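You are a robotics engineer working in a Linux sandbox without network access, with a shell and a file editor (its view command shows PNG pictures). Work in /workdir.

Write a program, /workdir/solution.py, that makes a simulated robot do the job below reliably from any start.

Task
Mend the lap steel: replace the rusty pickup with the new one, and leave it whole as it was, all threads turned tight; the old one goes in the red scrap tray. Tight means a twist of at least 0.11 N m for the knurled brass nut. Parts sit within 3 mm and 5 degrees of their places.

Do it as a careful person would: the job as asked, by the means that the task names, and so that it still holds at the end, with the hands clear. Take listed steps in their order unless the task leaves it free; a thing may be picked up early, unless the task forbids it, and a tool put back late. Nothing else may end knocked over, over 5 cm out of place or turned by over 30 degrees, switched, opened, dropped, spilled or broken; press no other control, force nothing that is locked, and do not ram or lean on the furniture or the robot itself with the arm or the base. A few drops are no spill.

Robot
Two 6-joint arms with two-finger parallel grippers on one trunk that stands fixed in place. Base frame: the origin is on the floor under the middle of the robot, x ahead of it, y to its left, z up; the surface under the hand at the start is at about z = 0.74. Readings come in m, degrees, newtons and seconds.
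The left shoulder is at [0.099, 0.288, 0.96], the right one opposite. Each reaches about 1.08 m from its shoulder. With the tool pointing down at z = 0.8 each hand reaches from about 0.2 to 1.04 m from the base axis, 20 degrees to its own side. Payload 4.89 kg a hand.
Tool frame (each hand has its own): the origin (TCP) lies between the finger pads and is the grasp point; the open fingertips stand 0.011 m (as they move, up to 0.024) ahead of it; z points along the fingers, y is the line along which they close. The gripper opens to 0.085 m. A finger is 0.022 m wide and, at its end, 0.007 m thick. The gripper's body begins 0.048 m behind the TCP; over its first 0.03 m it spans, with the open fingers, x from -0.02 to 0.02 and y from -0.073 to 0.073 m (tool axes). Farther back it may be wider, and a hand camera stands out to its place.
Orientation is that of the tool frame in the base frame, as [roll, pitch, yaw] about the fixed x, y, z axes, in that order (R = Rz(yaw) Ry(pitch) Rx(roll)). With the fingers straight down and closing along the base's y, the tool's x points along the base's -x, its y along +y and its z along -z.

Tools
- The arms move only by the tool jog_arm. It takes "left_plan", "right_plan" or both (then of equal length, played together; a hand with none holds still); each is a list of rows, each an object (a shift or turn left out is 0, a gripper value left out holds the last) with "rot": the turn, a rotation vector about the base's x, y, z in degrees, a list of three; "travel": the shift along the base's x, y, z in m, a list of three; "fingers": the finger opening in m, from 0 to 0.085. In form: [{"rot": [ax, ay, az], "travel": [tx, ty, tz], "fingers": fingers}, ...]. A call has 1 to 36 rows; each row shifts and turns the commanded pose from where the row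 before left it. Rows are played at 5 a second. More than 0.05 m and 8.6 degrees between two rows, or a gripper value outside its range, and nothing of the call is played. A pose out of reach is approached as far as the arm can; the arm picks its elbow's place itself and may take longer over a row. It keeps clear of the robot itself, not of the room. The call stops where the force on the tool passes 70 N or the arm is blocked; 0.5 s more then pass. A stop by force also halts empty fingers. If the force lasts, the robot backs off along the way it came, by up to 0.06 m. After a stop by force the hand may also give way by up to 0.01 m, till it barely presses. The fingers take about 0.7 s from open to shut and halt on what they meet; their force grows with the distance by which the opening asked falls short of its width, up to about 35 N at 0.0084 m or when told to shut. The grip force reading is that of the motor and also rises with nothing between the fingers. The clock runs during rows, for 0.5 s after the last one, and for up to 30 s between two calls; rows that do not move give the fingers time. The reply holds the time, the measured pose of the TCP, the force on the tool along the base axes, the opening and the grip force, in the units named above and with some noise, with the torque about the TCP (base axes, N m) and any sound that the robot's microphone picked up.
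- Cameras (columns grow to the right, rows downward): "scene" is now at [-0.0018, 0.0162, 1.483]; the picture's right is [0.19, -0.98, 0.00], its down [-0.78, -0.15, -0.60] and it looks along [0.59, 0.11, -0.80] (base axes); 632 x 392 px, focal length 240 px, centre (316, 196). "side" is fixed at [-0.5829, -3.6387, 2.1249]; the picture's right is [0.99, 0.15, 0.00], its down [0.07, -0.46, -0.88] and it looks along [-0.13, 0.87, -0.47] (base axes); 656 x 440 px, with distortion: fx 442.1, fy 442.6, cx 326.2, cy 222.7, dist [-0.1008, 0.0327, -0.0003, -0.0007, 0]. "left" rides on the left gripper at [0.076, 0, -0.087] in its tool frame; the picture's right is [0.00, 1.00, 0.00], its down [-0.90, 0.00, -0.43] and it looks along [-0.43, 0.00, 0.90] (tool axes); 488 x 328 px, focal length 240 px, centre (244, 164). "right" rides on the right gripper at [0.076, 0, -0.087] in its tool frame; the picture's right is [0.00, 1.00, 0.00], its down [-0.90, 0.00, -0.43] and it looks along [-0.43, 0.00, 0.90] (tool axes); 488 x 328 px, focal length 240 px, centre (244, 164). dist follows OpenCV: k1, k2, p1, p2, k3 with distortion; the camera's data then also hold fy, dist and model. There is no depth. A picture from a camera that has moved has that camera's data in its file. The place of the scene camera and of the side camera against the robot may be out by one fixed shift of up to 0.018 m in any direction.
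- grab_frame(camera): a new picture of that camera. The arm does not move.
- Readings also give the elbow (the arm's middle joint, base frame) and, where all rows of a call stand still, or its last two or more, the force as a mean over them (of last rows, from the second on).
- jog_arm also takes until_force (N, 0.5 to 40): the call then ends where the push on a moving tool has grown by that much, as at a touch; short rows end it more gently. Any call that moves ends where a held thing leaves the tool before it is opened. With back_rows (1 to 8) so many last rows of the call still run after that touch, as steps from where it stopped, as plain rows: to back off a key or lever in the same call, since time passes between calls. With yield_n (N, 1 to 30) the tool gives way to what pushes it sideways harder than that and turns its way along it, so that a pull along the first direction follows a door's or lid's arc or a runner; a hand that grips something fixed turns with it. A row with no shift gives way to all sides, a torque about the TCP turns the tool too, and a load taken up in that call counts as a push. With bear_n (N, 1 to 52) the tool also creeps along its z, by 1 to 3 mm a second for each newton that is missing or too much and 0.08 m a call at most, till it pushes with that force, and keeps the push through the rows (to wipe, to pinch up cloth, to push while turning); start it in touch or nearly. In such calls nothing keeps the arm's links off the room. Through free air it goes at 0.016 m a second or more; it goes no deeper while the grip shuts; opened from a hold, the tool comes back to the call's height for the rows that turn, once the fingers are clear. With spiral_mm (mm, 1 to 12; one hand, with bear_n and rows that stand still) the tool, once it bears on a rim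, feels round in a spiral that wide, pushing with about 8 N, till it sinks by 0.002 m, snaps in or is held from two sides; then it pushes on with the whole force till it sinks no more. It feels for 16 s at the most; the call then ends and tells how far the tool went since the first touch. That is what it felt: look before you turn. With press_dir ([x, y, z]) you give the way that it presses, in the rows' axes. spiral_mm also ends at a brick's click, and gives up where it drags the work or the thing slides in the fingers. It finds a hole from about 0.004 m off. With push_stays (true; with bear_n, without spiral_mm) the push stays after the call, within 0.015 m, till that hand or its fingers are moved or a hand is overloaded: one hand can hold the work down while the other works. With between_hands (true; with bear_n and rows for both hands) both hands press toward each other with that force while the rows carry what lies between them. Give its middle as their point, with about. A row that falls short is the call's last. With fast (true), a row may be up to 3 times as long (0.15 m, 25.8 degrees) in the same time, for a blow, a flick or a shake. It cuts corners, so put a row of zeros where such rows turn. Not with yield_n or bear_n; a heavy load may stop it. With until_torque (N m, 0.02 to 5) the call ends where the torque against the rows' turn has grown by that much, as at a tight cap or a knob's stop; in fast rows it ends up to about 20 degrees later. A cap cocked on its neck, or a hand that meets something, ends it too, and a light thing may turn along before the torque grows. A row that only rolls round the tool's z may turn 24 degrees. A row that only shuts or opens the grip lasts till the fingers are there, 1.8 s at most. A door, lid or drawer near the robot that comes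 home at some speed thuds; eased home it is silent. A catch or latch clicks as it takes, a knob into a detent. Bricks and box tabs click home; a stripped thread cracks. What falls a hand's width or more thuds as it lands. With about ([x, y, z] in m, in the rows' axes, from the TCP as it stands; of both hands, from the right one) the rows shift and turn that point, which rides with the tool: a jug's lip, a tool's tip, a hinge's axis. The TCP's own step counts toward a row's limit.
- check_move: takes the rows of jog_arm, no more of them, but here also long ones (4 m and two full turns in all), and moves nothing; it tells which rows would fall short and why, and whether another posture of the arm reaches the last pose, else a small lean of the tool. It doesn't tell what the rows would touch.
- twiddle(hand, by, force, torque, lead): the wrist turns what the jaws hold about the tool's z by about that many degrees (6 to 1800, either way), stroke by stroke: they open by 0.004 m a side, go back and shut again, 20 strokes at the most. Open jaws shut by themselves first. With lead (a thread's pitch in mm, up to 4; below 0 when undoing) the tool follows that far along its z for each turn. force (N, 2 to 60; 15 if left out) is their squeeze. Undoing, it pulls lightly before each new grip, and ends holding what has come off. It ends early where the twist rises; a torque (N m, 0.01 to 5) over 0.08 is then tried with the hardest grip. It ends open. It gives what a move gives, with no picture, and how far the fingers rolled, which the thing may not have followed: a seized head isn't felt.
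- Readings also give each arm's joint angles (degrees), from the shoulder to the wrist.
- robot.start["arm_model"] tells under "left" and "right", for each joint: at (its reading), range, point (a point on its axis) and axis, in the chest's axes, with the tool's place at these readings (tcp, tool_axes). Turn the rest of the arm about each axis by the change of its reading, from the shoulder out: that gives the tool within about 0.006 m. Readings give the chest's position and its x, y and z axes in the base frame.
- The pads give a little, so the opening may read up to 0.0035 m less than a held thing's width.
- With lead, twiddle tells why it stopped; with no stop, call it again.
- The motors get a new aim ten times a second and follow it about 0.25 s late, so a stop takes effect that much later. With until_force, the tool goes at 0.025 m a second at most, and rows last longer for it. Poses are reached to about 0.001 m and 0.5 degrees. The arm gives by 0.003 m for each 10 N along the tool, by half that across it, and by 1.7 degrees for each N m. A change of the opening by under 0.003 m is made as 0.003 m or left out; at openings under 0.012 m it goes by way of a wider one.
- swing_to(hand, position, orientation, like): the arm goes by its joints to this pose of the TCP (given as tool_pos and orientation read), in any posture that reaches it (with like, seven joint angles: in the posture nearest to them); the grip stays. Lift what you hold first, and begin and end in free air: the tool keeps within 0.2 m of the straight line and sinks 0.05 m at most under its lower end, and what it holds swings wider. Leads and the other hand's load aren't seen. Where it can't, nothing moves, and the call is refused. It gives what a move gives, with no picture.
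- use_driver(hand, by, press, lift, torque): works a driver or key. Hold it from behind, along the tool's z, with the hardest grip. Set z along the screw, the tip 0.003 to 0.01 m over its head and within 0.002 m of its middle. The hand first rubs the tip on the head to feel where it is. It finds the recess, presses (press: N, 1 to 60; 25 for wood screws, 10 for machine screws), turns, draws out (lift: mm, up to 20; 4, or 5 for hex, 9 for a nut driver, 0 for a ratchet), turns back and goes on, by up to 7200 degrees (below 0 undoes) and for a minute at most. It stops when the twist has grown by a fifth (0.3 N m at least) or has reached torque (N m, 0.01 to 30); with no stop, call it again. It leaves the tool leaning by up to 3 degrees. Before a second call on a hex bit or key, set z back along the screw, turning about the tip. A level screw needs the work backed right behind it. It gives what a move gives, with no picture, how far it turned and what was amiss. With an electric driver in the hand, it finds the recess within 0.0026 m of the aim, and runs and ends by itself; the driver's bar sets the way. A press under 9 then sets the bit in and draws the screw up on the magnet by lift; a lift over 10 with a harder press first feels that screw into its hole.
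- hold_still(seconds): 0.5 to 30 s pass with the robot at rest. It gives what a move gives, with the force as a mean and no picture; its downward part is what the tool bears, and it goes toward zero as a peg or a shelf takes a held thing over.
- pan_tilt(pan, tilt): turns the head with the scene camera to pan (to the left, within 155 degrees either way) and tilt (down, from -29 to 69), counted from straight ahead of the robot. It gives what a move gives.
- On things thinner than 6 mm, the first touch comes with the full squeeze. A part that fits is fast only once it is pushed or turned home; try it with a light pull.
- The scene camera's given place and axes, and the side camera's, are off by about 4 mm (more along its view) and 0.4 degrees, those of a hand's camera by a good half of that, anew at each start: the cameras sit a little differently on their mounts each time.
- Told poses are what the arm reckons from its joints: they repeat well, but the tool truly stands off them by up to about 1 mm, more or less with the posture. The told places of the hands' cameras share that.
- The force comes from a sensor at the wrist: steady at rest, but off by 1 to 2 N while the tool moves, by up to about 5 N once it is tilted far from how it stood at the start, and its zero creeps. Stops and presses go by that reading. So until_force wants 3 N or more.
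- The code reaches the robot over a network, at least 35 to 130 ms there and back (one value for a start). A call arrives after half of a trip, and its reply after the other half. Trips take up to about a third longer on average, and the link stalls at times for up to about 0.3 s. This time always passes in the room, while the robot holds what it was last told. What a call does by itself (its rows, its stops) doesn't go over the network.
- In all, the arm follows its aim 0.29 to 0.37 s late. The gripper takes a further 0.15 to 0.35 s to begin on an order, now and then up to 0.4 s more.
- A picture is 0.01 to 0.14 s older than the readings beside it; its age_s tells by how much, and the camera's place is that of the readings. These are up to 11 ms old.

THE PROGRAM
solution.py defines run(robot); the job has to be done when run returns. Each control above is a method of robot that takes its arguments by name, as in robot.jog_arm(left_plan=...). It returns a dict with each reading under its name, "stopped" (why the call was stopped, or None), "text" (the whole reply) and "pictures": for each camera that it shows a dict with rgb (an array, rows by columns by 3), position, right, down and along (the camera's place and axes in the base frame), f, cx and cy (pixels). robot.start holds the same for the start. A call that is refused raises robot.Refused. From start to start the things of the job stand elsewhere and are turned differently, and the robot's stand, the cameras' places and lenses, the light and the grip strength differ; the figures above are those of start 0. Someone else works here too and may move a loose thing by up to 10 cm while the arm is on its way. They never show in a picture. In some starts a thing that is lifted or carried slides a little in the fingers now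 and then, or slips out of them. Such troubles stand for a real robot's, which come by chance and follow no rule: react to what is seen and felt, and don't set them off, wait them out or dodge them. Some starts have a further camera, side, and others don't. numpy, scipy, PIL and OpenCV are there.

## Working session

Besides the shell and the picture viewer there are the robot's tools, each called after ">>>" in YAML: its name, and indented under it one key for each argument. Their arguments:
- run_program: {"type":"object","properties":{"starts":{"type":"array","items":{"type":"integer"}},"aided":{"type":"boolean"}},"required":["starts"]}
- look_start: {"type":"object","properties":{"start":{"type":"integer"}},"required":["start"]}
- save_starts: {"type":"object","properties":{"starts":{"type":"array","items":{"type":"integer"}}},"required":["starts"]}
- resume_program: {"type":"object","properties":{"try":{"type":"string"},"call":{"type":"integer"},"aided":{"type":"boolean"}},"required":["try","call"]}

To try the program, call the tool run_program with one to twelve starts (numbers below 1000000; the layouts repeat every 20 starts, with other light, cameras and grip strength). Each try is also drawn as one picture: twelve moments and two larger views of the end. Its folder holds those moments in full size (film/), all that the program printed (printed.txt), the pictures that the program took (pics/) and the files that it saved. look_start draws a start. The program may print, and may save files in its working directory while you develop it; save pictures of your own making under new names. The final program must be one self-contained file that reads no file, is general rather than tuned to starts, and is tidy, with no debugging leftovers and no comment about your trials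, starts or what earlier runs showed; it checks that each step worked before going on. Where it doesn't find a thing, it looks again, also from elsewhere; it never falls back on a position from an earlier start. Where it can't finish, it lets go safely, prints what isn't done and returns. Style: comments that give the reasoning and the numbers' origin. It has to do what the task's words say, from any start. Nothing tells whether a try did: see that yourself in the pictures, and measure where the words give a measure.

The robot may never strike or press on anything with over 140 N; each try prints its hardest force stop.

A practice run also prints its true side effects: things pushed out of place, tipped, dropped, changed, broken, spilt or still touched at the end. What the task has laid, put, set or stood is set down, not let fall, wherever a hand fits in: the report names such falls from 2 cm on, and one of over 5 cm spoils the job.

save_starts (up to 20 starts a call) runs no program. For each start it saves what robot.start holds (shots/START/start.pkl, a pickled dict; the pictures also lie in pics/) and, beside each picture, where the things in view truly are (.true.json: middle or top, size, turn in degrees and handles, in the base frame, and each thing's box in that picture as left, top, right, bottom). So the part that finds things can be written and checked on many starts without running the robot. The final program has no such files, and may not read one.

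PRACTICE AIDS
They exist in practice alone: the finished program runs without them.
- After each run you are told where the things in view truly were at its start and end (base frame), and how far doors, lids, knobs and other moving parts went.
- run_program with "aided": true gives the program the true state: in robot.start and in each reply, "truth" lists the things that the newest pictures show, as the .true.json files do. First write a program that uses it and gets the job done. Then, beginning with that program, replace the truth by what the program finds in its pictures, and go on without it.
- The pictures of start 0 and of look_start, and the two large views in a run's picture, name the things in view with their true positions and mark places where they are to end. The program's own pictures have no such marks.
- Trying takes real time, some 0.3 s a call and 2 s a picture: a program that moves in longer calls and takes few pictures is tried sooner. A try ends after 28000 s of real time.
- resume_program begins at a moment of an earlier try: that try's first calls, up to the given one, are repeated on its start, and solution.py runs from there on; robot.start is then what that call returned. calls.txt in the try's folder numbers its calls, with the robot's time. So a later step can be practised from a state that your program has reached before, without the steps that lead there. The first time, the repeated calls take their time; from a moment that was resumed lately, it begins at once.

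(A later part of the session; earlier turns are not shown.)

View /workdir/view/a.png

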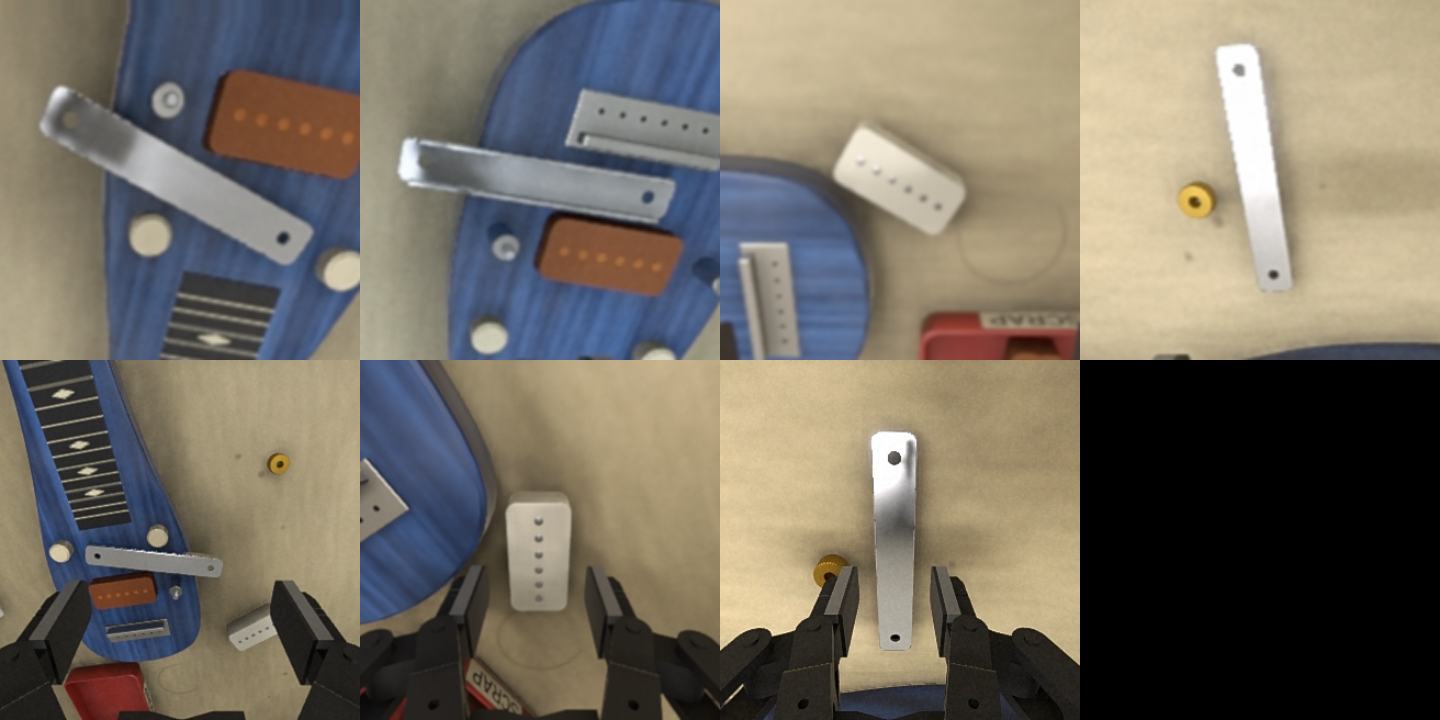

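```bash
cd /workdir && wc -l src/* && cat src/0_head.py src/a_geometry.py src/b_shapes.py src/d_tumbled.py
```

```text
    9 src/0_head.py
  148 src/a_geometry.py
  142 src/b_shapes.py
  151 src/c_view.py
  104 src/d_find.py
  169 src/d_tumbled.py
   90 src/e_arm.py
  604 src/f_job.py
 1417 total
"""Mend the lap steel: swap its rusty pickup for the new one.

The pickup lies in a pocket under a hand rest. The rest sits on two posts and is held by one
knurled nut. So nut and rest come off and wait on the table, the pickups are swapped, and rest
and nut go back on. The left hand does all of it.

The head camera only tells roughly where to go. Each pose that is acted on comes from fitting
the thing's edges to a fresh picture of the hand camera, and each part is let down by touch.
"""
from contextlib import suppress
from copy import copy
from dataclasses import dataclass
from itertools import product, repeat

import cv2
import numpy as np
from numpy.linalg import inv, norm
from scipy.ndimage import grey_dilation
from scipy.spatial.transform import Rotation

MM = 0.001
WIDE = 0.085    # the gripper's full opening


# ---------------------------------------------------------------------------
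# Poses (4 x 4 matrices; m and degrees)
# ---------------------------------------------------------------------------

def frame(position=(0, 0, 0), roll=0.0, pitch=0.0, yaw=0.0):
    pose = np.eye(4)
    pose[:3, :3] = Rotation.from_euler("xyz", [roll, pitch, yaw], degrees=True).as_matrix()
    pose[:3, 3] = position
    return pose


def hand_down(position, yaw=0.0, lean=0.0, roll=0.0):
    """A tool pose with the fingers down. At yaw 0 the camera is on the robot's side; a lean raises it."""
    return frame(position, roll, lean, yaw) @ frame(roll=180, yaw=180)


def fingertip_reach(opening):
    """How far the fingertips stand ahead of the TCP; they swing forward as they shut."""
    return np.interp(opening, [0.02, 0.034, 0.045, 0.06, 0.085], [0.0244, 0.0232, 0.0219, 0.0191, 0.0112])


def tips_at(place, yaw, lean, opening):
    """The tool pose that has the middle between the fingertips at a place."""
    return hand_down(place, yaw, lean) @ frame((0, 0, -fingertip_reach(opening)))


def nudged(pose, change):
    """The pose shifted (mm) and turned (degrees) along its own six axes."""
    return pose @ frame(np.multiply(change[:3], MM), *change[3:])


def raised(pose, height):
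    return frame((0, 0, height)) @ pose


def apply(pose, points):
    return np.asarray(points) @ pose[:3, :3].T + pose[:3, 3]


def place_of(pose):
    return pose[:3, 3].copy()


def yaw_of(pose):
    """The heading of the y axis, so that it also serves for a hand that points down."""
    return np.degrees(np.arctan2(-pose[0, 1], pose[1, 1]))


def heading_of(pose):
    """The heading of the x axis: that of a long part, however it has rolled."""
    return np.degrees(np.arctan2(pose[1, 0], pose[0, 0]))


def tilt_of(pose):
    return np.degrees(np.arccos(np.clip(pose[2, 2], -1, 1)))


def turn_between(start, goal):
    return Rotation.from_matrix(goal[:3, :3] @ start[:3, :3].T).as_rotvec(degrees=True)


def wrapped(angle, period=360):
    return (angle + period / 2) % period - period / 2


# ---------------------------------------------------------------------------
# What the things look like
# ---------------------------------------------------------------------------
# A shape is a table of points on its edges. Beside its place, each row holds the edge's
# direction, the way out of the face that it bounds, whether that face is the brighter side (1),
# the darker (-1) or either (0), and the normals of the two faces that meet in it. An edge
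# counts where just one of them is turned to the camera; a mark on a face has only that one.
POINT, ALONG, OUT, FACE, OTHER_FACE = (slice(k, k + 3) for k in range(0, 15, 3))
BRIGHT = 15
UP, DOWN = np.array([0, 0, 1]), np.array([0, 0, -1])


def edge_rows(points_mm, along, out, bright, face, other_face):
    rows = np.zeros((len(points_mm), 16))
    rows[:, POINT], rows[:, ALONG], rows[:, OUT] = points_mm * MM, along, out
    rows[:, BRIGHT], rows[:, FACE], rows[:, OTHER_FACE] = bright, face, other_face
    return rows


def line(start, end, out, count, bright=0, face=UP, other_face=0):
    way = np.subtract(end, start)
    share = (np.arange(count)[:, None] + 0.5) / count
    return edge_rows(start + share * way, way / norm(way), out, bright, face, other_face)


def circle(middle, radius, count, bright=0, face=UP, rim=False):
    angle = (np.arange(count) + 0.5) * 2 * np.pi / count
    out = np.c_[np.cos(angle), np.sin(angle), np.zeros(count)]
    return edge_rows(middle + radius * out, np.cross(UP, out), out, bright, face, out * rim)


def facing(edges, eye):
    """Which edges can show from an eye (or from each of many), given in the shape's own axes."""
    face, other = ((eye @ edges[:, which].T - np.sum(edges[:, POINT] * edges[:, which], axis=1))
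                   / norm(eye, axis=-1, keepdims=True) for which in (FACE, OTHER_FACE))
    return (face * other <= 0) & (np.maximum(face, other) > 0) & (abs(face - other) > 0.2)  # not when grazed


def oblong(length, width, radius, middle=(0, 0)):
    """An outline with rounded corners."""
    angle = (np.arange(16) + 0.5) * np.pi / 8
    out = np.c_[np.cos(angle), np.sin(angle)] / np.cos(angle[0])
    return middle + radius * out + np.sign(out) * (length / 2 - radius, width / 2 - radius)


def prism(outline, height):
    """All that can bound an upright prism in a picture, from any side; the origin is its middle."""
    corners, half = np.c_[outline, np.zeros(len(outline))], UP * height / 2
    ways = np.roll(corners, -1, axis=0) - corners
    outs = np.cross(ways, UP) / norm(ways, axis=1, keepdims=True)
    edges = []
    for corner, way, out, out_before in zip(corners, ways, outs, np.roll(outs, 1, axis=0)):
        edges.append(line(corner - half, corner + half, out, 4, 0, out, out_before))
        edges += [line(corner + s * half, corner + way + s * half, out, int(norm(way) / 6) + 1, 0, s * UP, out)
                  for s in (-1, 1)]
    return np.vstack(edges)


def rectangle(half_x, half_y, z, corner, count):
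    """The straight sides of a level rectangle with rounded corners."""
    x, y = half_x - corner, half_y - corner
    sides = []
    for s in (-1, 1):
        sides.append(line((-x, s * half_y, z), (x, s * half_y, z), (0, s, 0), count))
        sides.append(line((s * half_x, -y, z), (s * half_x, y, z), (s, 0, 0), 8))
    return np.vstack(sides)


# All measures of shapes are in mm. They are the things' own dimensions, taken from
# calibrated hand camera pictures to about 0.2 mm; none says where a thing stands.

def guitar_edges():
    """Origin on the table under the pocket; x across from stud to pin, y toward the bridge."""
    edges = [line((-36, 75.8, 38.8), (36, 75.8, 38.8), (0, 1, 0), 16),              # bridge plate
             line((-25, -74.4, 36.5), (25, -74.4, 36.5), (0, 1, 0), 10, -1)]        # fretboard's end
    edges += [circle((10.38 * (k - 2.5), 68.05, 38.8), 1.2, 8, -1) for k in range(6)]    # string holes
    for s in (-1, 1):
        edges += [line((37.7 * s, 58, 38.8), (37.7 * s, 74, 38.8), (s, 0, 0), 6),          # plate's ends
                  line((27.1 * s, -76, 36.5), (27.1 * s, -160, 36.5), (s, 0, 0), 24, -1),  # fretboard's sides
                  circle((49.9 * s, -57.8, 46.8), 10, 24, 1)]                              # knobs
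        for y in (-87.8, -96.0, -105.3, -114.8, -124.7, -135.5, -146.5, -158.8):           # frets
            edges.append(line((-32, y + 1.1 * s, 37.65), (32, y + 1.1 * s, 37.65), (0, s, 0), 2, 1))
    return np.vstack(edges)


def guitar_outline():
    """The blue top: round the body, and from the head in and round the black fretboard."""
    y = np.array([119, 100, 80, 20, -60, -180, -280, -400, -480, -540])
    half_width = np.array([15, 57, 71, 78, 72, 46, 35, 32, 37, 20])
    half = np.r_[np.c_[half_width, y], [(0, -540), (0, -430), (27, -430), (27, -75)]]
    return np.r_[half, half[::-1] * [-1, 1]]


def pad_edges():
    """The finger pads in the tool's frame, with the gripper wide open."""
    edges = []
    for s in (-1, 1):
        edges += [line((11, 44 * s, 7.6), (11, 48.5 * s, 7.6), (0, 0, 1), 6, -1),
                  line((11, 45 * s, -26.2), (11, 48.5 * s, -26.2), (0, 0, -1), 5, 1),
                  line((11, 49.25 * s, 6), (11, 49.25 * s, -25), (0, s, 0), 10),
                  line((11, 44.05 * s, 6), (11, 44.05 * s, -25), (0, -s, 0), 10, 1),
                  line((7, 42.6 * s, 11), (-7, 42.6 * s, 11), (0, -s, 0), 8, -1),
                  line((-11, 42.75 * s, 6), (-11, 42.75 * s, -22), (0, -s, 0), 12, -1)]
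    edges = np.vstack(edges)
    edges[:, FACE] = (1, 0, 0)      # the camera's side
    return edges


# The origin of a loose thing is the middle of its underside, and x runs along it.

def poles(z, bright=0):
    return np.vstack([circle((10 * (k - 2.5), 0, z), 2.25, 8, bright) for k in range(6)])


def pickup_edges(poles_bright):
    return np.vstack([rectangle(34.75, 16.95, 21.2, 7, 18), poles(21.8, poles_bright)])


def pickup_shell():
    return np.vstack([prism(oblong(70, 34, 7), 21.5), poles(11)])


def rest_holes(z, face=UP):
    return np.vstack([circle((57.85 * s, 0, z), 3.1, 20, face=face) for s in (-1, 1)])


def rest_edges():
    return np.vstack([rectangle(69.45, 10.9, 9.25, 5, 30), rest_holes(9.35)])


def rest_shell():
    """A 2 mm plate on two flanges. Its chrome mirrors what it lies on, so each face is listed with its own rim."""
    edges = [rectangle(69.45, 10.9, 4.5, 5, 16), rest_holes(4.6), rest_holes(2.75, DOWN)]
    for s in (-1, 1):
        side = (0, s, 0)
        edges.append(line((70 * s, -6, 2.75), (70 * s, 6, 2.75), (s, 0, 0), 8, face=DOWN))
        edges += [line((-64, y * s, -4.75), (64, y * s, -4.75), side, 12, face=DOWN) for y in (9, 11)]
        edges += [line((-64, 11 * s, z), (64, 11 * s, z), UP, 12, face=side) for z in (-4.75, 4.75)]
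        edges += [line((x, 11 * s, -4), (x, 11 * s, 2), (1, 0, 0), 4, face=side) for x in (-65, 65)]
    return np.vstack(edges)


def nut_edges():
    """The far side of its top, the near side of its top and of its foot, and the hole."""
    return np.vstack([circle((0, 0, 9.5), 9.85, 40, rim=True), circle((0, 0, 10.5), 10.1, 20, 0, DOWN, rim=True),
                      circle((0, 0, 0), 9.8, 40, 0, DOWN, rim=True), circle((0, 0, 9.65), 3.35, 16, -1)])


def nut_shell():
    return np.vstack([prism(oblong(20, 20, 10), 10), *(circle(5 * face, 3.35, 12, -1, face) for face in (UP, DOWN))])


def points_within(outline, least, most, count=120):
    """About count points, spread evenly, that lie least to most mm inside an outline (below 0: outside)."""
    contour = outline.astype(np.float32)
    low, high = outline.min(0) + least, outline.max(0) - least
    grid = np.stack(np.meshgrid(*np.linspace(low, high, 61).T), axis=-1).reshape(-1, 2)
    chosen = np.array([p for p in grid if least <= cv2.pointPolygonTest(contour, tuple(p), True) <= most])
    chosen = chosen[np.linspace(0, len(chosen) - 1, count).astype(int)]
    return np.c_[chosen * MM, np.zeros(count)]


# A colour is a range of log(red / green) and one of log(green / blue). Both are counted
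# from the wood of the table in the same picture, which takes out the light and the cast.
WOOD = ((-0.08, 0.08), (-0.08, 0.12))
BLUE = ((-0.6, -0.1), (-0.85, -0.35))
RED = ((0.25, 1.5), (-0.35, 0.1))
RUST = ((0.3, 0.75), (0.12, 0.65))
BRASS = ((0.0, 0.4), (0.3, 1.8))
PALE = ((-0.2, 0.08), (-0.38, -0.07))


@dataclass(eq=False)
class Thing:
    name: str
    edges: np.ndarray
    outline: np.ndarray     # mm, from above
    height: float
    colour: tuple
    period: float           # the turn after which it looks the same; 0 for a round thing
    seat: tuple = None      # where it belongs, in the guitar's frame
    hold: float = None      # the TCP's height over its underside when it is gripped
    shell: np.ndarray = None    # its edges from all sides, about its very middle
    details: tuple = ()     # outlines within its own that stand higher or lower, each with its height

    def __post_init__(self):
        self.length, self.width = np.ptp(self.outline, axis=0) * MM
        self.middle = frame((0, 0, self.height / 2))
        self.face = points_within(self.outline, 1.5, np.inf) + [0, 0, self.height]
        gap = 0.7 * self.height / MM    # seen at a slant, its sides show about this far out
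        self.around = points_within(self.outline, -gap - 8, -gap) + [0, 0, self.height]


GUITAR = Thing("lap steel", guitar_edges(), guitar_outline(), 0.037, BLUE, 360, details=(
    (oblong(56, 360, 1, (0, -253)), 0.038), (oblong(71, 35, 7), 0.026),             # fretboard, pocket
    (oblong(76, 27, 1, (0, 62.5)), 0.039), (oblong(70, 8, 1, (0, 56)), 0.048),      # bridge: plate and bar
    *((oblong(20, 20, 10, (50 * s, -58)), 0.047) for s in (-1, 1)),                 # knobs
    *((oblong(12, 12, 6, (58 * s, 0)), 0.061) for s in (-1, 1))))                   # posts
TRAY = Thing("scrap tray", rectangle(75, 55, 27, 16, 16), oblong(150, 110, 14), 0.027, RED, 180,
             details=((oblong(140, 100, 10), 0.004),))
# Shut fingertips reach 24 mm past the TCP. The holds keep them 2 to 3 mm over what nut
# and rest lie on, and 3 mm over the body beside a pickup, whose pocket is 10 mm deep.
NUT = Thing("brass nut", nut_edges(), oblong(20, 20, 10), 0.010, BRASS, 0, (-0.058, 0, 0.061), 0.027, nut_shell())
REST = Thing("hand rest", rest_edges(), oblong(140, 22, 5), 0.0095, PALE, 180, (0, 0, 0.051), 0.026, rest_shell())
OLD = Thing("rusty pickup", pickup_edges(1), oblong(70, 34, 7), 0.0215, RUST, 180, (0, 0, 0.026), 0.036, pickup_shell())
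NEW = Thing("new pickup", pickup_edges(-1), oblong(70, 34, 7), 0.0215, PALE, 180, (0, 0, 0.026), 0.036, pickup_shell())
PADS = pad_edges()
BODY_TOP, TRAY_FLOOR = 0.036, 0.004     # over the table


# ---------------------------------------------------------------------------
# Parts that have tumbled
# ---------------------------------------------------------------------------

class Relief:
    """How high the table and the known things on it stand, on a grid of 1 mm."""
    CORNER, SIZE = np.array([0, -0.7]), np.array([1100, 1500])      # all that the hand can reach

    def __init__(self, table, places):
        self.table = table
        self.heights = np.full(self.SIZE, table, np.float32)
        for thing, pose in sorted(places.items(), key=lambda item: item[1][2, 3]):
            for outline, height in ((thing.outline, thing.height), *thing.details):
                cells = self.cells(apply(pose, np.c_[outline * MM, np.zeros(len(outline))]))
                cv2.fillPoly(self.heights, [cells[:, ::-1].copy()], pose[2, 3] + height)

    def cells(self, points):
        return np.clip(np.round((points[..., :2] - self.CORNER) / MM), 0, self.SIZE - 1).astype(np.int32)

    def under(self, points):
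        cells = self.cells(points)
        return self.heights[cells[..., 0], cells[..., 1]]

    def buries(self, points):
        """The share of the points that would lie inside something."""
        return np.mean(points[..., 2] < self.under(points), axis=-1)

    def room_round(self, place):
        """How far it is from a place to the nearest thing, seen from above."""
        return norm(np.argwhere(self.heights > self.table + MM) - self.cells(place), axis=1).min() * MM

    def levelled(self, part, pose):
        """On even ground a part lies flat on one of its sides; take the rest of the tilt out of a measured pose."""
        middle = pose @ part.middle
        ground = self.under(apply(middle, 0.8 * part.shell[:, POINT]))
        quarters = round(np.degrees(np.arctan2(pose[2, 1], pose[2, 2])) / 90)
        height = part.width if quarters % 2 else part.height
        flat = frame((*middle[:2, 3], ground[0] + height / 2), 90 * quarters, 0, heading_of(pose))
        if np.ptp(ground) > MM or abs(flat[2, 3] - middle[2, 3]) > 0.003 or norm(turn_between(middle, flat)) > 18:
            return pose
        return flat @ inv(part.middle)


class Evidence:
    """What one picture says for a part, laid out so that thousands of poses can be rated at once."""

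    def __init__(self, view, part):
        self.view, self.shell = view, part.shell
        rows, columns = np.indices(view.image.shape[:2])
        in_view = view.shows(np.dstack([columns, rows]))
        self.coloured = in_view & view.has_colour(view.image, part.colour)
        self.edges = in_view * edginess(view.image)

    def cells(self, points):
        u, v = np.moveaxis(np.round(self.view.pixels(points)).astype(int), -1, 0)
        return np.clip(v, 0, self.coloured.shape[0] - 1), np.clip(u, 0, self.coloured.shape[1] - 1)

    def is_coloured(self, points):
        return self.coloured[self.cells(apply(inv(self.view.camera), points))]

    def rate(self, turns, middles, slack):
        """For each pose, how well the picture's edges run along the part's, give or take slack pixels."""
        turns = self.view.camera[:3, :3].T @ turns
        middles = apply(inv(self.view.camera), middles)
        pose, row = np.nonzero(facing(self.shell, -np.einsum("nij,ni->nj", turns, middles)))
        points = (turns @ self.shell[:, POINT].T)[pose, :, row] + middles[pose]
        across = np.cross(points, (turns @ self.shell[:, ALONG].T)[pose, :, row])
        edges = grey_dilation(self.edges, (1, 2 * slack + 1, 2 * slack + 1))
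        found = edges[(direction_of(across[:, 1], across[:, 0]), *self.cells(points))]
        return np.bincount(pose, found, len(turns)) / np.maximum(np.bincount(pose, None, len(turns)), 30)


def roughly_where(evidence, part, relief):
    """The pose of the part's middle that suits some pictures best, any way up; None if its colour is nowhere.

    Poses are strewn wherever two pictures show its colour. The best ones breed,
    with smaller changes and less slack in each round.
    """
    random = np.random.default_rng(0)
    spots = place_of(evidence[0].view.tool) + random.uniform(-0.18, 0.18, (300000, 3))
    spots[:, 2] = relief.under(spots) + part.height / 2 + random.uniform(0, 0.04, len(spots))
    spots = spots[sum(each.is_coloured(spots) for each in evidence) >= 2]
    if not len(spots):
        return None
    # Rows of x, y, z, roll, pitch, yaw. Leaning from the table onto the guitar gives a pitch of up to 30 degrees.
    poses = np.c_[random.choice(spots, 20000), random.uniform(-1, 1, (20000, 3)) ** [1, 3, 1] * [180, 35, 90]]
    levers = np.array([part.width / 3, part.length / 2, part.length / 2])
    for slack in (4, 3, 3, 2, 2, 1, 1, 1, 0, 0):
        turns = Rotation.from_euler("xyz", poses[:, 3:], degrees=True).as_matrix()
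        inside, around = (scale * part.shell[::7, POINT] @ turns.transpose(0, 2, 1) + poses[:, None, :3]
                          for scale in (0.7, 1.6))
        edges = np.mean([each.rate(turns, poses[:, :3], slack) for each in evidence], axis=0)
        colour, spill = (np.mean([each.is_coloured(points) for each in evidence], axis=(0, 2))
                         for points in (inside, around))
        # A drawing on the leaflet can have a pickup's outline and colour, but that colour goes on all round it.
        rating = edges + 0.3 * colour - np.maximum(spill - 0.6, 0) - relief.buries(inside)
        best = poses[np.argsort(-rating)[:60]]
        poses = np.repeat(best, 50, axis=0)
        steps = (slack + 0.5) * MM * np.r_[1, 1, 1, np.degrees(1 / levers)]
        poses += random.normal(0, steps, poses.shape) * (random.random(poses.shape) < 0.5)
        poses[:, 3] += 180 * (random.random(len(poses)) < 0.2)
    return frame(best[0, :3], *best[0, 3:])


def search(views, part, relief, top):
    """Find a part that may lie any way up in pictures from several sides; top is where its top faced last.

    Returns its pose and the share of its edges that bear it out.
    """
    evidence = [Evidence(view, part) for view in views]
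    rough = roughly_where(evidence, part, relief)
    if rough is None:
        return None, 0

    def fitted(guess):
        change, shares = refine(lambda x: [(view, inv(view.camera) @ nudged(guess, x), part.shell) for view in views],
                                TUMBLED)
        return nudged(guess, change), np.array(shares)

    def merit(middle, shares):
        # Each edge found speaks for a pose and each one missing against it. Where that can't tell
        # top from bottom, as with the nut, the way that it faced last decides.
        counts = facing(part.shell, apply(inv(middle), [place_of(view.camera) for view in views])).sum(1)
        buried = relief.buries(apply(raised(middle, 0.002), 0.9 * part.shell[:, POINT]))
        return counts @ (2 * shares - 1) + 10 * middle[:3, 2] @ top - 1000 * buried

    # Turned over, a part may have its middle or its top face where the rough pose has them.
    guesses = [nudged(rough, (0, 0, shift, roll + more)) for more in (-12, 0, 12)
               for shift, roll in ((0, 0), (0, 180), (0.8 * part.height / MM, 180))]
    middle, shares = max(map(fitted, guesses), key=lambda result: merit(*result))
    if not part.period:     # a round part's x axis is a matter of choice: lay it level
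        middle = frame(place_of(middle), tilt_of(middle), 0, np.degrees(np.arctan2(middle[0, 2], -middle[1, 2])))
    return middle @ inv(part.middle), shares.mean()


class Grasp:
    """A way to take a part from above; hand is a level frame over it, with y between the fingers."""

    def __init__(self, points, hand, gap, relief, plain):
        self.plain = plain      # across its middle, as it is held for fitting
        local = apply(inv(hand), points)
        _, y, z = local[abs(local[:, 0]) < 0.012].T     # a finger is 22 mm wide ...
        along, out = np.mgrid[-0.013:0.0131:0.002, 0.002:gap + 0.0091:0.002].reshape(2, -1)     # ... and 7 mm thick
        ground = max(relief.under(apply(hand, np.c_[along, side, 0 * out])).max() - hand[2, 3]
                     for side in (y.min() - out, y.max() + out))
        # The pads hold only where the part is steep; from a slope of over 20 degrees they would squeeze it out.
        shoulder = min(z[np.argmax(s * y + 0.4 * z)] for s in (-1, 1))
        tips = max(ground + 0.0025, z.min() + 0.0025, shoulder - 0.009)
        self.depth = shoulder - tips
        self.opening = np.ptp(y) + 2 * gap
        self.tool = tips_at(apply(hand, (0, y.min() + np.ptp(y) / 2, tips)), yaw_of(hand), 0, np.ptp(y))


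def best_grasp(part, pose, relief):
    """7 mm of depth is enough. Beyond that, the plainest grasp with the widest gap beside the part wins."""
    middle = pose @ part.middle
    points = apply(middle, part.shell[:, POINT])
    is_round = not part.period and abs(pose[2, 2]) > 0.9
    turns = (0, 30, -30, 60, -60, 90) if is_round else (0, 90)
    choices = []
    for turn, share, gap in product(turns, np.arange(-3, 4) / 10, (0.007, 0.003)):
        hand = frame(place_of(middle), yaw=turn if is_round else wrapped(heading_of(pose) + turn, 180))
        shift = share * np.ptp(apply(inv(hand), points)[:, 0])
        grasp = Grasp(points, hand @ frame((shift, 0, 0)), gap, relief, not share and (is_round or not turn))
        if grasp.opening <= WIDE:
            choices.append((grasp, min(grasp.depth, 0.007) + 0.1 * (grasp.depth + gap - abs(shift)) - abs(turn) * 1e-5))
    return best_of(choices)[0]
```

```bash
cd /workdir && cat src/e_arm.py
```

```text
# ---------------------------------------------------------------------------
# The arm
# ---------------------------------------------------------------------------

class Arm:
    def __init__(self, robot, side):
        self.robot, self.side, self.reply = robot, side, robot.start

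    def reading(self, name):
        return self.reply[f"{self.side}_{name}"]

    @property
    def pose(self):
        return frame(self.reading("tool_pos"), *self.reading("orientation"))

    @property
    def opening(self):
        return self.reading("width")

    @property
    def twist(self):
        """The torque about the vertical; in touch, a reading scatters by 0.03 N m."""
        return self.reading("wrist_torque")[2]

    @property
    def lost_load(self):
        return "left the tool" in (self.reply.get("stopped") or "")

    def jog(self, rows, **options):
        """Play rows, 36 to a call. Returns why they were stopped, or None."""
        for first in range(0, len(rows), 36):
            self.reply = self.robot.jog_arm(**{f"{self.side}_plan": rows[first:first + 36]}, **options)
            if self.reply["stopped"]:
                return self.reply["stopped"]
        return None

    def move(self, goal, fingers=None, step=0.04, **options):
        """Go straight to a pose, by at most step a row."""
        start = self.pose
        spin = wrapped(yaw_of(goal) - yaw_of(start))
        wrist = self.reading("joint angles")[-1] * (1 if self.side == "left" else -1)
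        if abs(wrist + spin) > 180:
            spin -= np.copysign(360, spin)      # the wrist ends at 175 degrees: go the other way round
        lean = turn_between(frame(yaw=spin) @ start, goal)
        shift = place_of(goal) - place_of(start)
        count = int(max(norm(shift) / step, (abs(spin) + norm(lean)) / 8)) + 1
        shares = np.linspace(0, 1, count + 1)[:, None]
        turned = (Rotation.from_rotvec(shares * lean, degrees=True)
                  * Rotation.from_rotvec(shares * [0, 0, spin], degrees=True))
        turns = (turned[1:] * turned[:-1].inv()).as_rotvec(degrees=True)
        shifts = np.diff(np.round(shares * shift, 4), axis=0)     # rows count in tenths of a mm
        rows = [{"travel": s.tolist(), "rot": t.tolist()} for s, t in zip(shifts, turns)]
        if fingers is not None:
            rows[0]["fingers"] = float(fingers)
        return self.jog(rows, **options)

    def move_exactly(self, goal):
        """Move, then make up what is missing; the arm aims in steps of 1 mm and half a degree."""
        self.move(goal)
        for _ in range(2):
            shift = np.round(place_of(goal) - place_of(self.pose), 3)
            turn = np.round(2 * turn_between(self.pose, goal)) / 2
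            if not shift.any() and not turn.any():
                break
            self.move(frame(place_of(self.pose) + shift, *turn) @ frame(-place_of(self.pose)) @ self.pose)

    def touch_down(self, depth):
        """Sink by up to depth, at 5 mm a second, till something bears. Returns whether it did."""
        return self.move(raised(self.pose, -depth), step=MM, until_force=4) is not None

    def grip(self, opening):
        self.jog([{"fingers": float(opening)}])

    def let_go(self):
        """Open by 4 mm a side and draw the fingers out along their length."""
        self.grip(min(self.opening + 0.008, WIDE))
        self.move(self.pose @ frame((0, 0, -0.03)), step=0.01)

    def set_down(self, table):
        self.touch_down(self.pose[2, 3] - table)
        self.let_go()

    def wait(self, seconds):
        self.reply = self.robot.hold_still(seconds=seconds)

    def twiddle(self, **options):
        self.reply = self.robot.twiddle(hand=self.side, **options)
        return self.reply["stopped"]
```

```bash
cd /workdir && sed -n 1,330p src/f_job.py
```

```text
# ---------------------------------------------------------------------------
# The job
# ---------------------------------------------------------------------------

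TABLE = 0.74        # as told; the guitar's measured pose takes over once it is known
# Heights of the TCP over the table:
OVERHEAD = 0.32     # fingertips clear of the upright leaflet (0.27)
SURVEY = 0.22       # the hand camera takes in about 0.25 x 0.5 m of the table
CARRY = 0.12        # a held pickup passes 12 mm over the nut, the guitar's highest point
STUD_TOP = 0.006    # the nut stands this far over its seat before it takes the thread
PITCH = 1.0         # mm a turn
TIGHT = 0.11        # N m, from the task
TWIST_AIM = 0.26    # finger-tight with a margin; the pads slip at 0.01 N m for each newton of grip
TRIES = 12         # for each step; putting a fallen part right can take several, and it may fall again


class GiveUp(Exception):
    """A step can't be done."""


class Setback(Exception):
    """A step went wrong in a way that a fresh look and another try can mend."""


class Job:
    def __init__(self, robot):
        self.robot = robot
        self.arm = Arm(robot, "left")
        self.helper = Arm(robot, "right")
        self.table = TABLE
        self.mount = None       # the hand camera in the tool's frame, once calibrated
        self.places = {}        # each thing's pose when it was last seen
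        self.mounted = {OLD, REST, NUT}     # the parts that sit on the guitar
        self.astray = set()     # parts that may no longer lie upright
        self.held = None
        self.grip = None        # the held part's pose in the tool's frame

    # ----- where things are

    @property
    def bench(self):
        """A frame under the pocket, square to the guitar, with x away from the robot."""
        guitar = self.places[GUITAR]
        return frame(place_of(guitar), yaw=wrapped(yaw_of(guitar), 180))

    def seat_of(self, part):
        return frame(apply(self.places[GUITAR], part.seat), yaw=yaw_of(self.bench))

    def in_tray(self, pose):
        if TRAY not in self.places:
            return False
        inside = (TRAY.length / 2 - 0.01, TRAY.width / 2 - 0.01, TRAY.height / 2)
        return bool(np.all(abs(apply(inv(self.places[TRAY]), place_of(pose))) < inside))

    def relief(self, but):
        return Relief(self.table, {thing: pose for thing, pose in self.places.items() if thing is not but})

    # ----- getting about

    def rise(self, height):
        missing = self.table + height - self.arm.pose[2, 3]
        if missing > 2 * MM:
            self.arm.move(raised(self.arm.pose, missing))
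            self.check_held()

    def go_over(self, place, height, yaw=0.0):
        """Up, across and down again, never slantwise. An empty hand opens on the way; a full one goes slower."""
        self.rise(max(height, CARRY))
        goal = hand_down((*place[:2], self.table + height), yaw)
        drop = self.arm.pose[2, 3] - goal[2, 3]
        if drop < 5 * MM:
            drop = 0
        fingers, step = (None, 0.02) if self.held else (WIDE, 0.04)
        stopped = self.arm.move(raised(goal, drop), fingers, step)
        if drop and not stopped:
            stopped = self.arm.move(goal, step=0.02)
        self.check_held()
        if stopped or norm(place_of(self.arm.pose) - place_of(goal)) > 0.01:
            raise Setback(f"the hand didn't get there ({stopped})")

    def stand_helper_aside(self):
        """The right hand is seldom needed. It waits high up on its own side, out of the way and the view."""
        self.helper.move(hand_down((*place_of(self.helper.pose)[:2], self.table + 0.36)))
        self.helper.move(hand_down((0.42, -0.48, self.table + 0.36)))

    def ease_to(self, goal, fingers=None):
        """Move among the things slowly, stopping at any touch."""
        stopped = self.arm.move(goal, fingers, step=0.004, until_force=6)
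        self.check_held()
        if stopped:
            raise Setback("the hand met something on its way")

    # ----- looking

    def look(self):
        picture = self.robot.grab_frame(camera="left")["pictures"]["left"]
        return View(picture, self.arm.pose, self.arm.opening, self.mount)

    def overview(self):
        return View(self.robot.grab_frame(camera="scene")["pictures"]["scene"])

    def overviews(self):
        """Pictures of the head camera: as it stands, then turned to other sides with the arm out of the view."""
        yield self.overview()
        self.go_over((0.42, 0.38), OVERHEAD)
        for pan in (0, 30, -30):
            self.robot.pan_tilt(pan=pan, tilt=50)
            yield self.overview()

    def follow(self, thing, view):
        """Whether the thing shows within 2 cm of its last place; that place is brought up to date."""
        last = self.places.get(thing)
        if last is None:
            return False
        yaws = yaw_of(last) + np.arange(-12, 13, 2) if thing.period else None
        guesses = [last, *likely_poses(view, thing, place_of(last), 0.02, 1.5 * MM, yaws)]
        return self.note(thing, best_fit(view, thing, guesses, LYING))

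    def spot(self, thing, view):
        """Whether the guitar or the tray shows anywhere under the hand; its place is brought up to date."""
        under = np.array([*apply(view.tool, (0.02, 0, 0))[:2], self.table])
        if thing is TRAY:   # its colour and outline place it well enough, even behind a held pickup
            poses = likely_poses(view, TRAY, under, 0.18, least=0.8)
            return self.note(TRAY, poses[0] if poses else None)
        return (self.follow(thing, view)
                or self.note(thing, best_fit(view, thing, likely_poses(view, thing, under, 0.18), LYING)))

    def note(self, thing, pose):
        if pose is not None:
            self.places[thing] = pose
            if thing is GUITAR:
                self.places.update({part: self.seat_of(part) for part in self.mounted})
        return pose is not None

    def lookouts(self, thing):
        """Where to look: at its last place, where the head camera sees its like, then all over the bench."""
        if thing in self.places:
            yield place_of(self.places[thing])
        for pose in likely_poses(self.overview(), thing, place_of(self.bench), 0.4, 3 * MM, least=1.25)[:1]:
            yield place_of(pose)
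        for x, y in ((-0.16, 0), (0, 0), (0, 0.16), (-0.16, 0.16), (-0.16, -0.16), (0, -0.16),
                     (-0.28, 0), (-0.16, 0.3), (0, 0.3), (-0.16, -0.3)):
            yield apply(self.bench, (x, y, 0))

    def find_tray(self):
        for place in self.lookouts(TRAY):
            self.go_over(place, SURVEY, yaw_of(self.bench))
            if self.spot(TRAY, self.look()):
                return self.places[TRAY]
        raise GiveUp("the scrap tray is nowhere to be seen")

    def find(self, part):
        """The part's pose. One look does if it lies as it was left; else it is sought, any way up."""
        if part in self.places and part not in self.astray:
            last = self.places[part]
            self.go_over(place_of(last), CARRY + 0.02, yaw_of(self.grasp_of(part).tool))
            if self.follow(part, self.look()):
                return self.places[part]
        sightings = []
        for place in self.lookouts(part):
            sightings.append(self.look_round(part, place))
            pose, share = sightings[-1]
            if 0.35 < share < 0.85 and norm((place_of(pose) - place)[:2]) > 0.05:   # at the edge of the pictures
                sightings.append(self.look_round(part, place_of(pose)))
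            pose, share = best_of(sightings)
            if share > 0.72:    # a part in full view has 0.75 or more; short of that, look everywhere first
                break
        if share < SURE:
            raise GiveUp(f"the {part.name} is nowhere to be seen")
        self.places[part] = self.relief(but=part).levelled(part, pose)
        return self.places[part]

    def look_round(self, part, place):
        """Seek a part in three pictures; as the hand turns, its camera sees the place from three sides."""
        views = []
        for yaw in (-80, 0, 80):
            self.go_over(place, SURVEY - 0.03, yaw_of(self.bench) + yaw)
            views.append(self.look())
            self.follow(TRAY, views[-1])    # it is light, and a falling part can push it
        top = self.places[part][:3, 2] if part in self.places else UP
        return search(views, part, self.relief(but=part), top)

    def take_stock(self):
        """Find the guitar and calibrate the hand camera on it; see that all else is there."""
        self.stand_helper_aside()
        for view in self.overviews():
            # The search takes in all that the hand can reach; a true guitar scores about 0.9.
            rough = likely_poses(view, GUITAR, np.array([0.6, 0.1, TABLE]), 0.5, 6 * MM, least=0.7)
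            if rough and self.measure_guitar(rough[0]):
                break
        else:
            raise GiveUp("the lap steel is nowhere to be seen")
        self.find_tray()
        self.find(NEW)

    def measure_guitar(self, rough):
        self.rise(OVERHEAD)
        self.go_over(place_of(rough) - [0.02, 0, 0], SURVEY, wrapped(yaw_of(rough), 180))
        views = [self.look()]
        guesses = likely_poses(views[0], GUITAR, place_of(rough), 0.12, yaws=yaw_of(rough) + np.arange(-20, 21, 2))
        if not self.note(GUITAR, best_fit(views[0], GUITAR, guesses, LEVEL)):
            return False
        # Seen from opposite sides, a shift of the camera on the hand shows twice as large.
        for y, yaw in ((0.02, 80), (-0.02, -80), (0, 0)):
            self.go_over(apply(self.bench, (0, y, 0)), CARRY, yaw_of(self.bench) + yaw)
            views.append(self.look())
        mount, guitar, share = calibrate(views, self.places[GUITAR])
        if share >= 0.8:
            self.mount, self.table = mount, guitar[2, 3]
            self.note(GUITAR, guitar)
        return share >= 0.8

    def watch_guitar(self):
        """Measure the guitar afresh from over its pocket: it lies loose, and work on it can shift it."""
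        for height in (CARRY, SURVEY, CARRY):
            self.go_over(place_of(self.bench), height, yaw_of(self.bench))
            view = self.look()
            if self.spot(GUITAR, view) and height == CARRY:
                return view
        raise GiveUp("the lap steel is out of sight")

    def is_seated(self, part):
        """Whether the part shows at its seat, within 2.5 mm and 4 degrees (the task allows 3 and 5)."""
        view = self.watch_guitar()
        seat = self.seat_of(part)
        if part is NUT:     # from over the pocket the camera looks straight down on it and can't tell its height
            self.go_over(place_of(seat), CARRY, yaw_of(seat))
            view = self.look()
        guesses = [raised(seat, lift) for lift in (0, 0.004, 0.008)]
        pose = best_fit(view, part, guesses, ON_STUD if part is NUT else LEVEL)
        seated = (self.note(part, pose) and norm(place_of(pose) - place_of(seat)) < 0.0025
                  and norm(turn_between(seat, pose)) < 4)
        (self.mounted if seated else self.astray).add(part)
        return seated

    def is_scrapped(self, part):
        self.find_tray()
        return self.in_tray(self.find(part))

    # ----- holding

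    def check_held(self):
        # The pads give by up to 3.5 mm; any narrower than that over its thinnest side and the part is gone.
        if self.held and (self.arm.lost_load or self.arm.opening < self.held.height - 0.004):
            part, self.held = self.held, None
            self.places[part] = self.arm.pose @ self.grip       # the search begins under the hand
            self.astray.add(part)
            self.arm.wait(1)
            raise Setback(f"the {part.name} slipped out of the fingers")

    def watch_held(self, view):
        """Measure how the part sits in the fingers now. Returns whether it could be made out."""
        guesses = [raised(view.tool @ self.grip, -slide) for slide in (0, 0.003, 0.006, -0.003)]
        pose = best_fit(view.unmasked(), self.held, guesses, GRIPPED)
        if pose is not None:
            self.grip = inv(view.tool) @ pose
        return pose is not None

    def grasp_of(self, part):
        return best_grasp(part, self.places[part], self.relief(but=part))

    def pick(self, part):
        """Take the part upright and across its middle."""
        grasp = self.get_ready(part)
        # Look again from just over it: it may have been moved while the hand was on its way.
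        yaw = yaw_of(grasp.tool)
        self.go_over(place_of(grasp.tool), CARRY, yaw)
        self.ease_to(hand_down(place_of(self.places[part]) + [0, 0, part.hold + 0.025], yaw), grasp.opening)
        if not self.follow(part, self.look()):
            raise Setback(f"the {part.name} is no longer where it was")
        if part.period:     # a long part's yaw is known but for a half turn: keep the hand's side
            yaw += wrapped(yaw_of(self.places[part]) - yaw, 180)
        self.arm.move_exactly(hand_down(place_of(self.places[part]) + [0, 0, part.hold + 0.025], yaw))
        self.ease_to(raised(self.arm.pose, -0.025))
        if part is NUT and norm((place_of(self.arm.pose) - place_of(self.seat_of(NUT)))[:2]) < 0.003:
            self.unscrew()
        # The pads will centre and square it.
        self.places[part] = self.arm.pose @ inv(hand_down((0, 0, part.hold)))
        self.take_hold(part, grasp.opening)
        if abs(self.arm.opening - part.width + MM) > 0.0025:
            self.astray.add(part)
            raise Setback(f"the {part.name} sits askew in the fingers")

    def take_hold(self, part, opening):
        self.arm.grip(0)
        if self.arm.opening < part.height - 0.004:
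            self.arm.grip(opening)
            raise Setback(f"the fingers missed the {part.name}")
        self.held, self.grip = part, inv(self.arm.pose) @ self.places[part]
        self.mounted.discard(part)
        # Slowly at first, so that a part that binds doesn't take the guitar up with it.
        self.ease_to(raised(self.arm.pose, 0.016))

    def release(self, pose):
        part, self.held = self.held, None
        self.places[part] = pose
        self.arm.grip(part.width + 0.012)
        self.arm.move(raised(self.arm.pose, 0.025), step=0.01)

    def lower_to(self, goal, hover):
        """Bring the held part to hover over a pose and let it down till it bears.

        Returns how far over that pose it then stands.
        """
        self.ease_to(raised(goal, hover) @ inv(self.grip))
        self.watch_held(self.look())
        self.arm.move_exactly(raised(goal, hover) @ inv(self.grip))
        self.check_held()
        touched = self.arm.touch_down(hover + 0.006)
        self.check_held()
        if not touched:
            raise Setback(f"nothing bears the {self.held.name} there")
        return self.height_over(goal)

    def height_over(self, goal):
        """How far the held part's higher end stands over a pose."""
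        self.watch_held(self.look())
        ends = [(s * self.held.length / 2, 0, 0) for s in (-1, 1)]
        return apply(inv(goal) @ self.arm.pose @ self.grip, ends)[:, 2].max()

    # ----- putting down

    def free_spot(self, part):
        """A bare piece of table in front of the guitar, with room for the fingers all round."""
        view, relief = self.overview(), self.relief(but=part)
        x, y = np.meshgrid(np.linspace(-1, 1, 31) * (part.length / 2 + 0.02), np.linspace(-0.05, 0.05, 21))
        patch = np.c_[x.ravel(), y.ravel(), np.zeros(x.size)]

        def merit(spot):
            pixels = view.pixels(apply(inv(view.camera) @ spot, patch))
```

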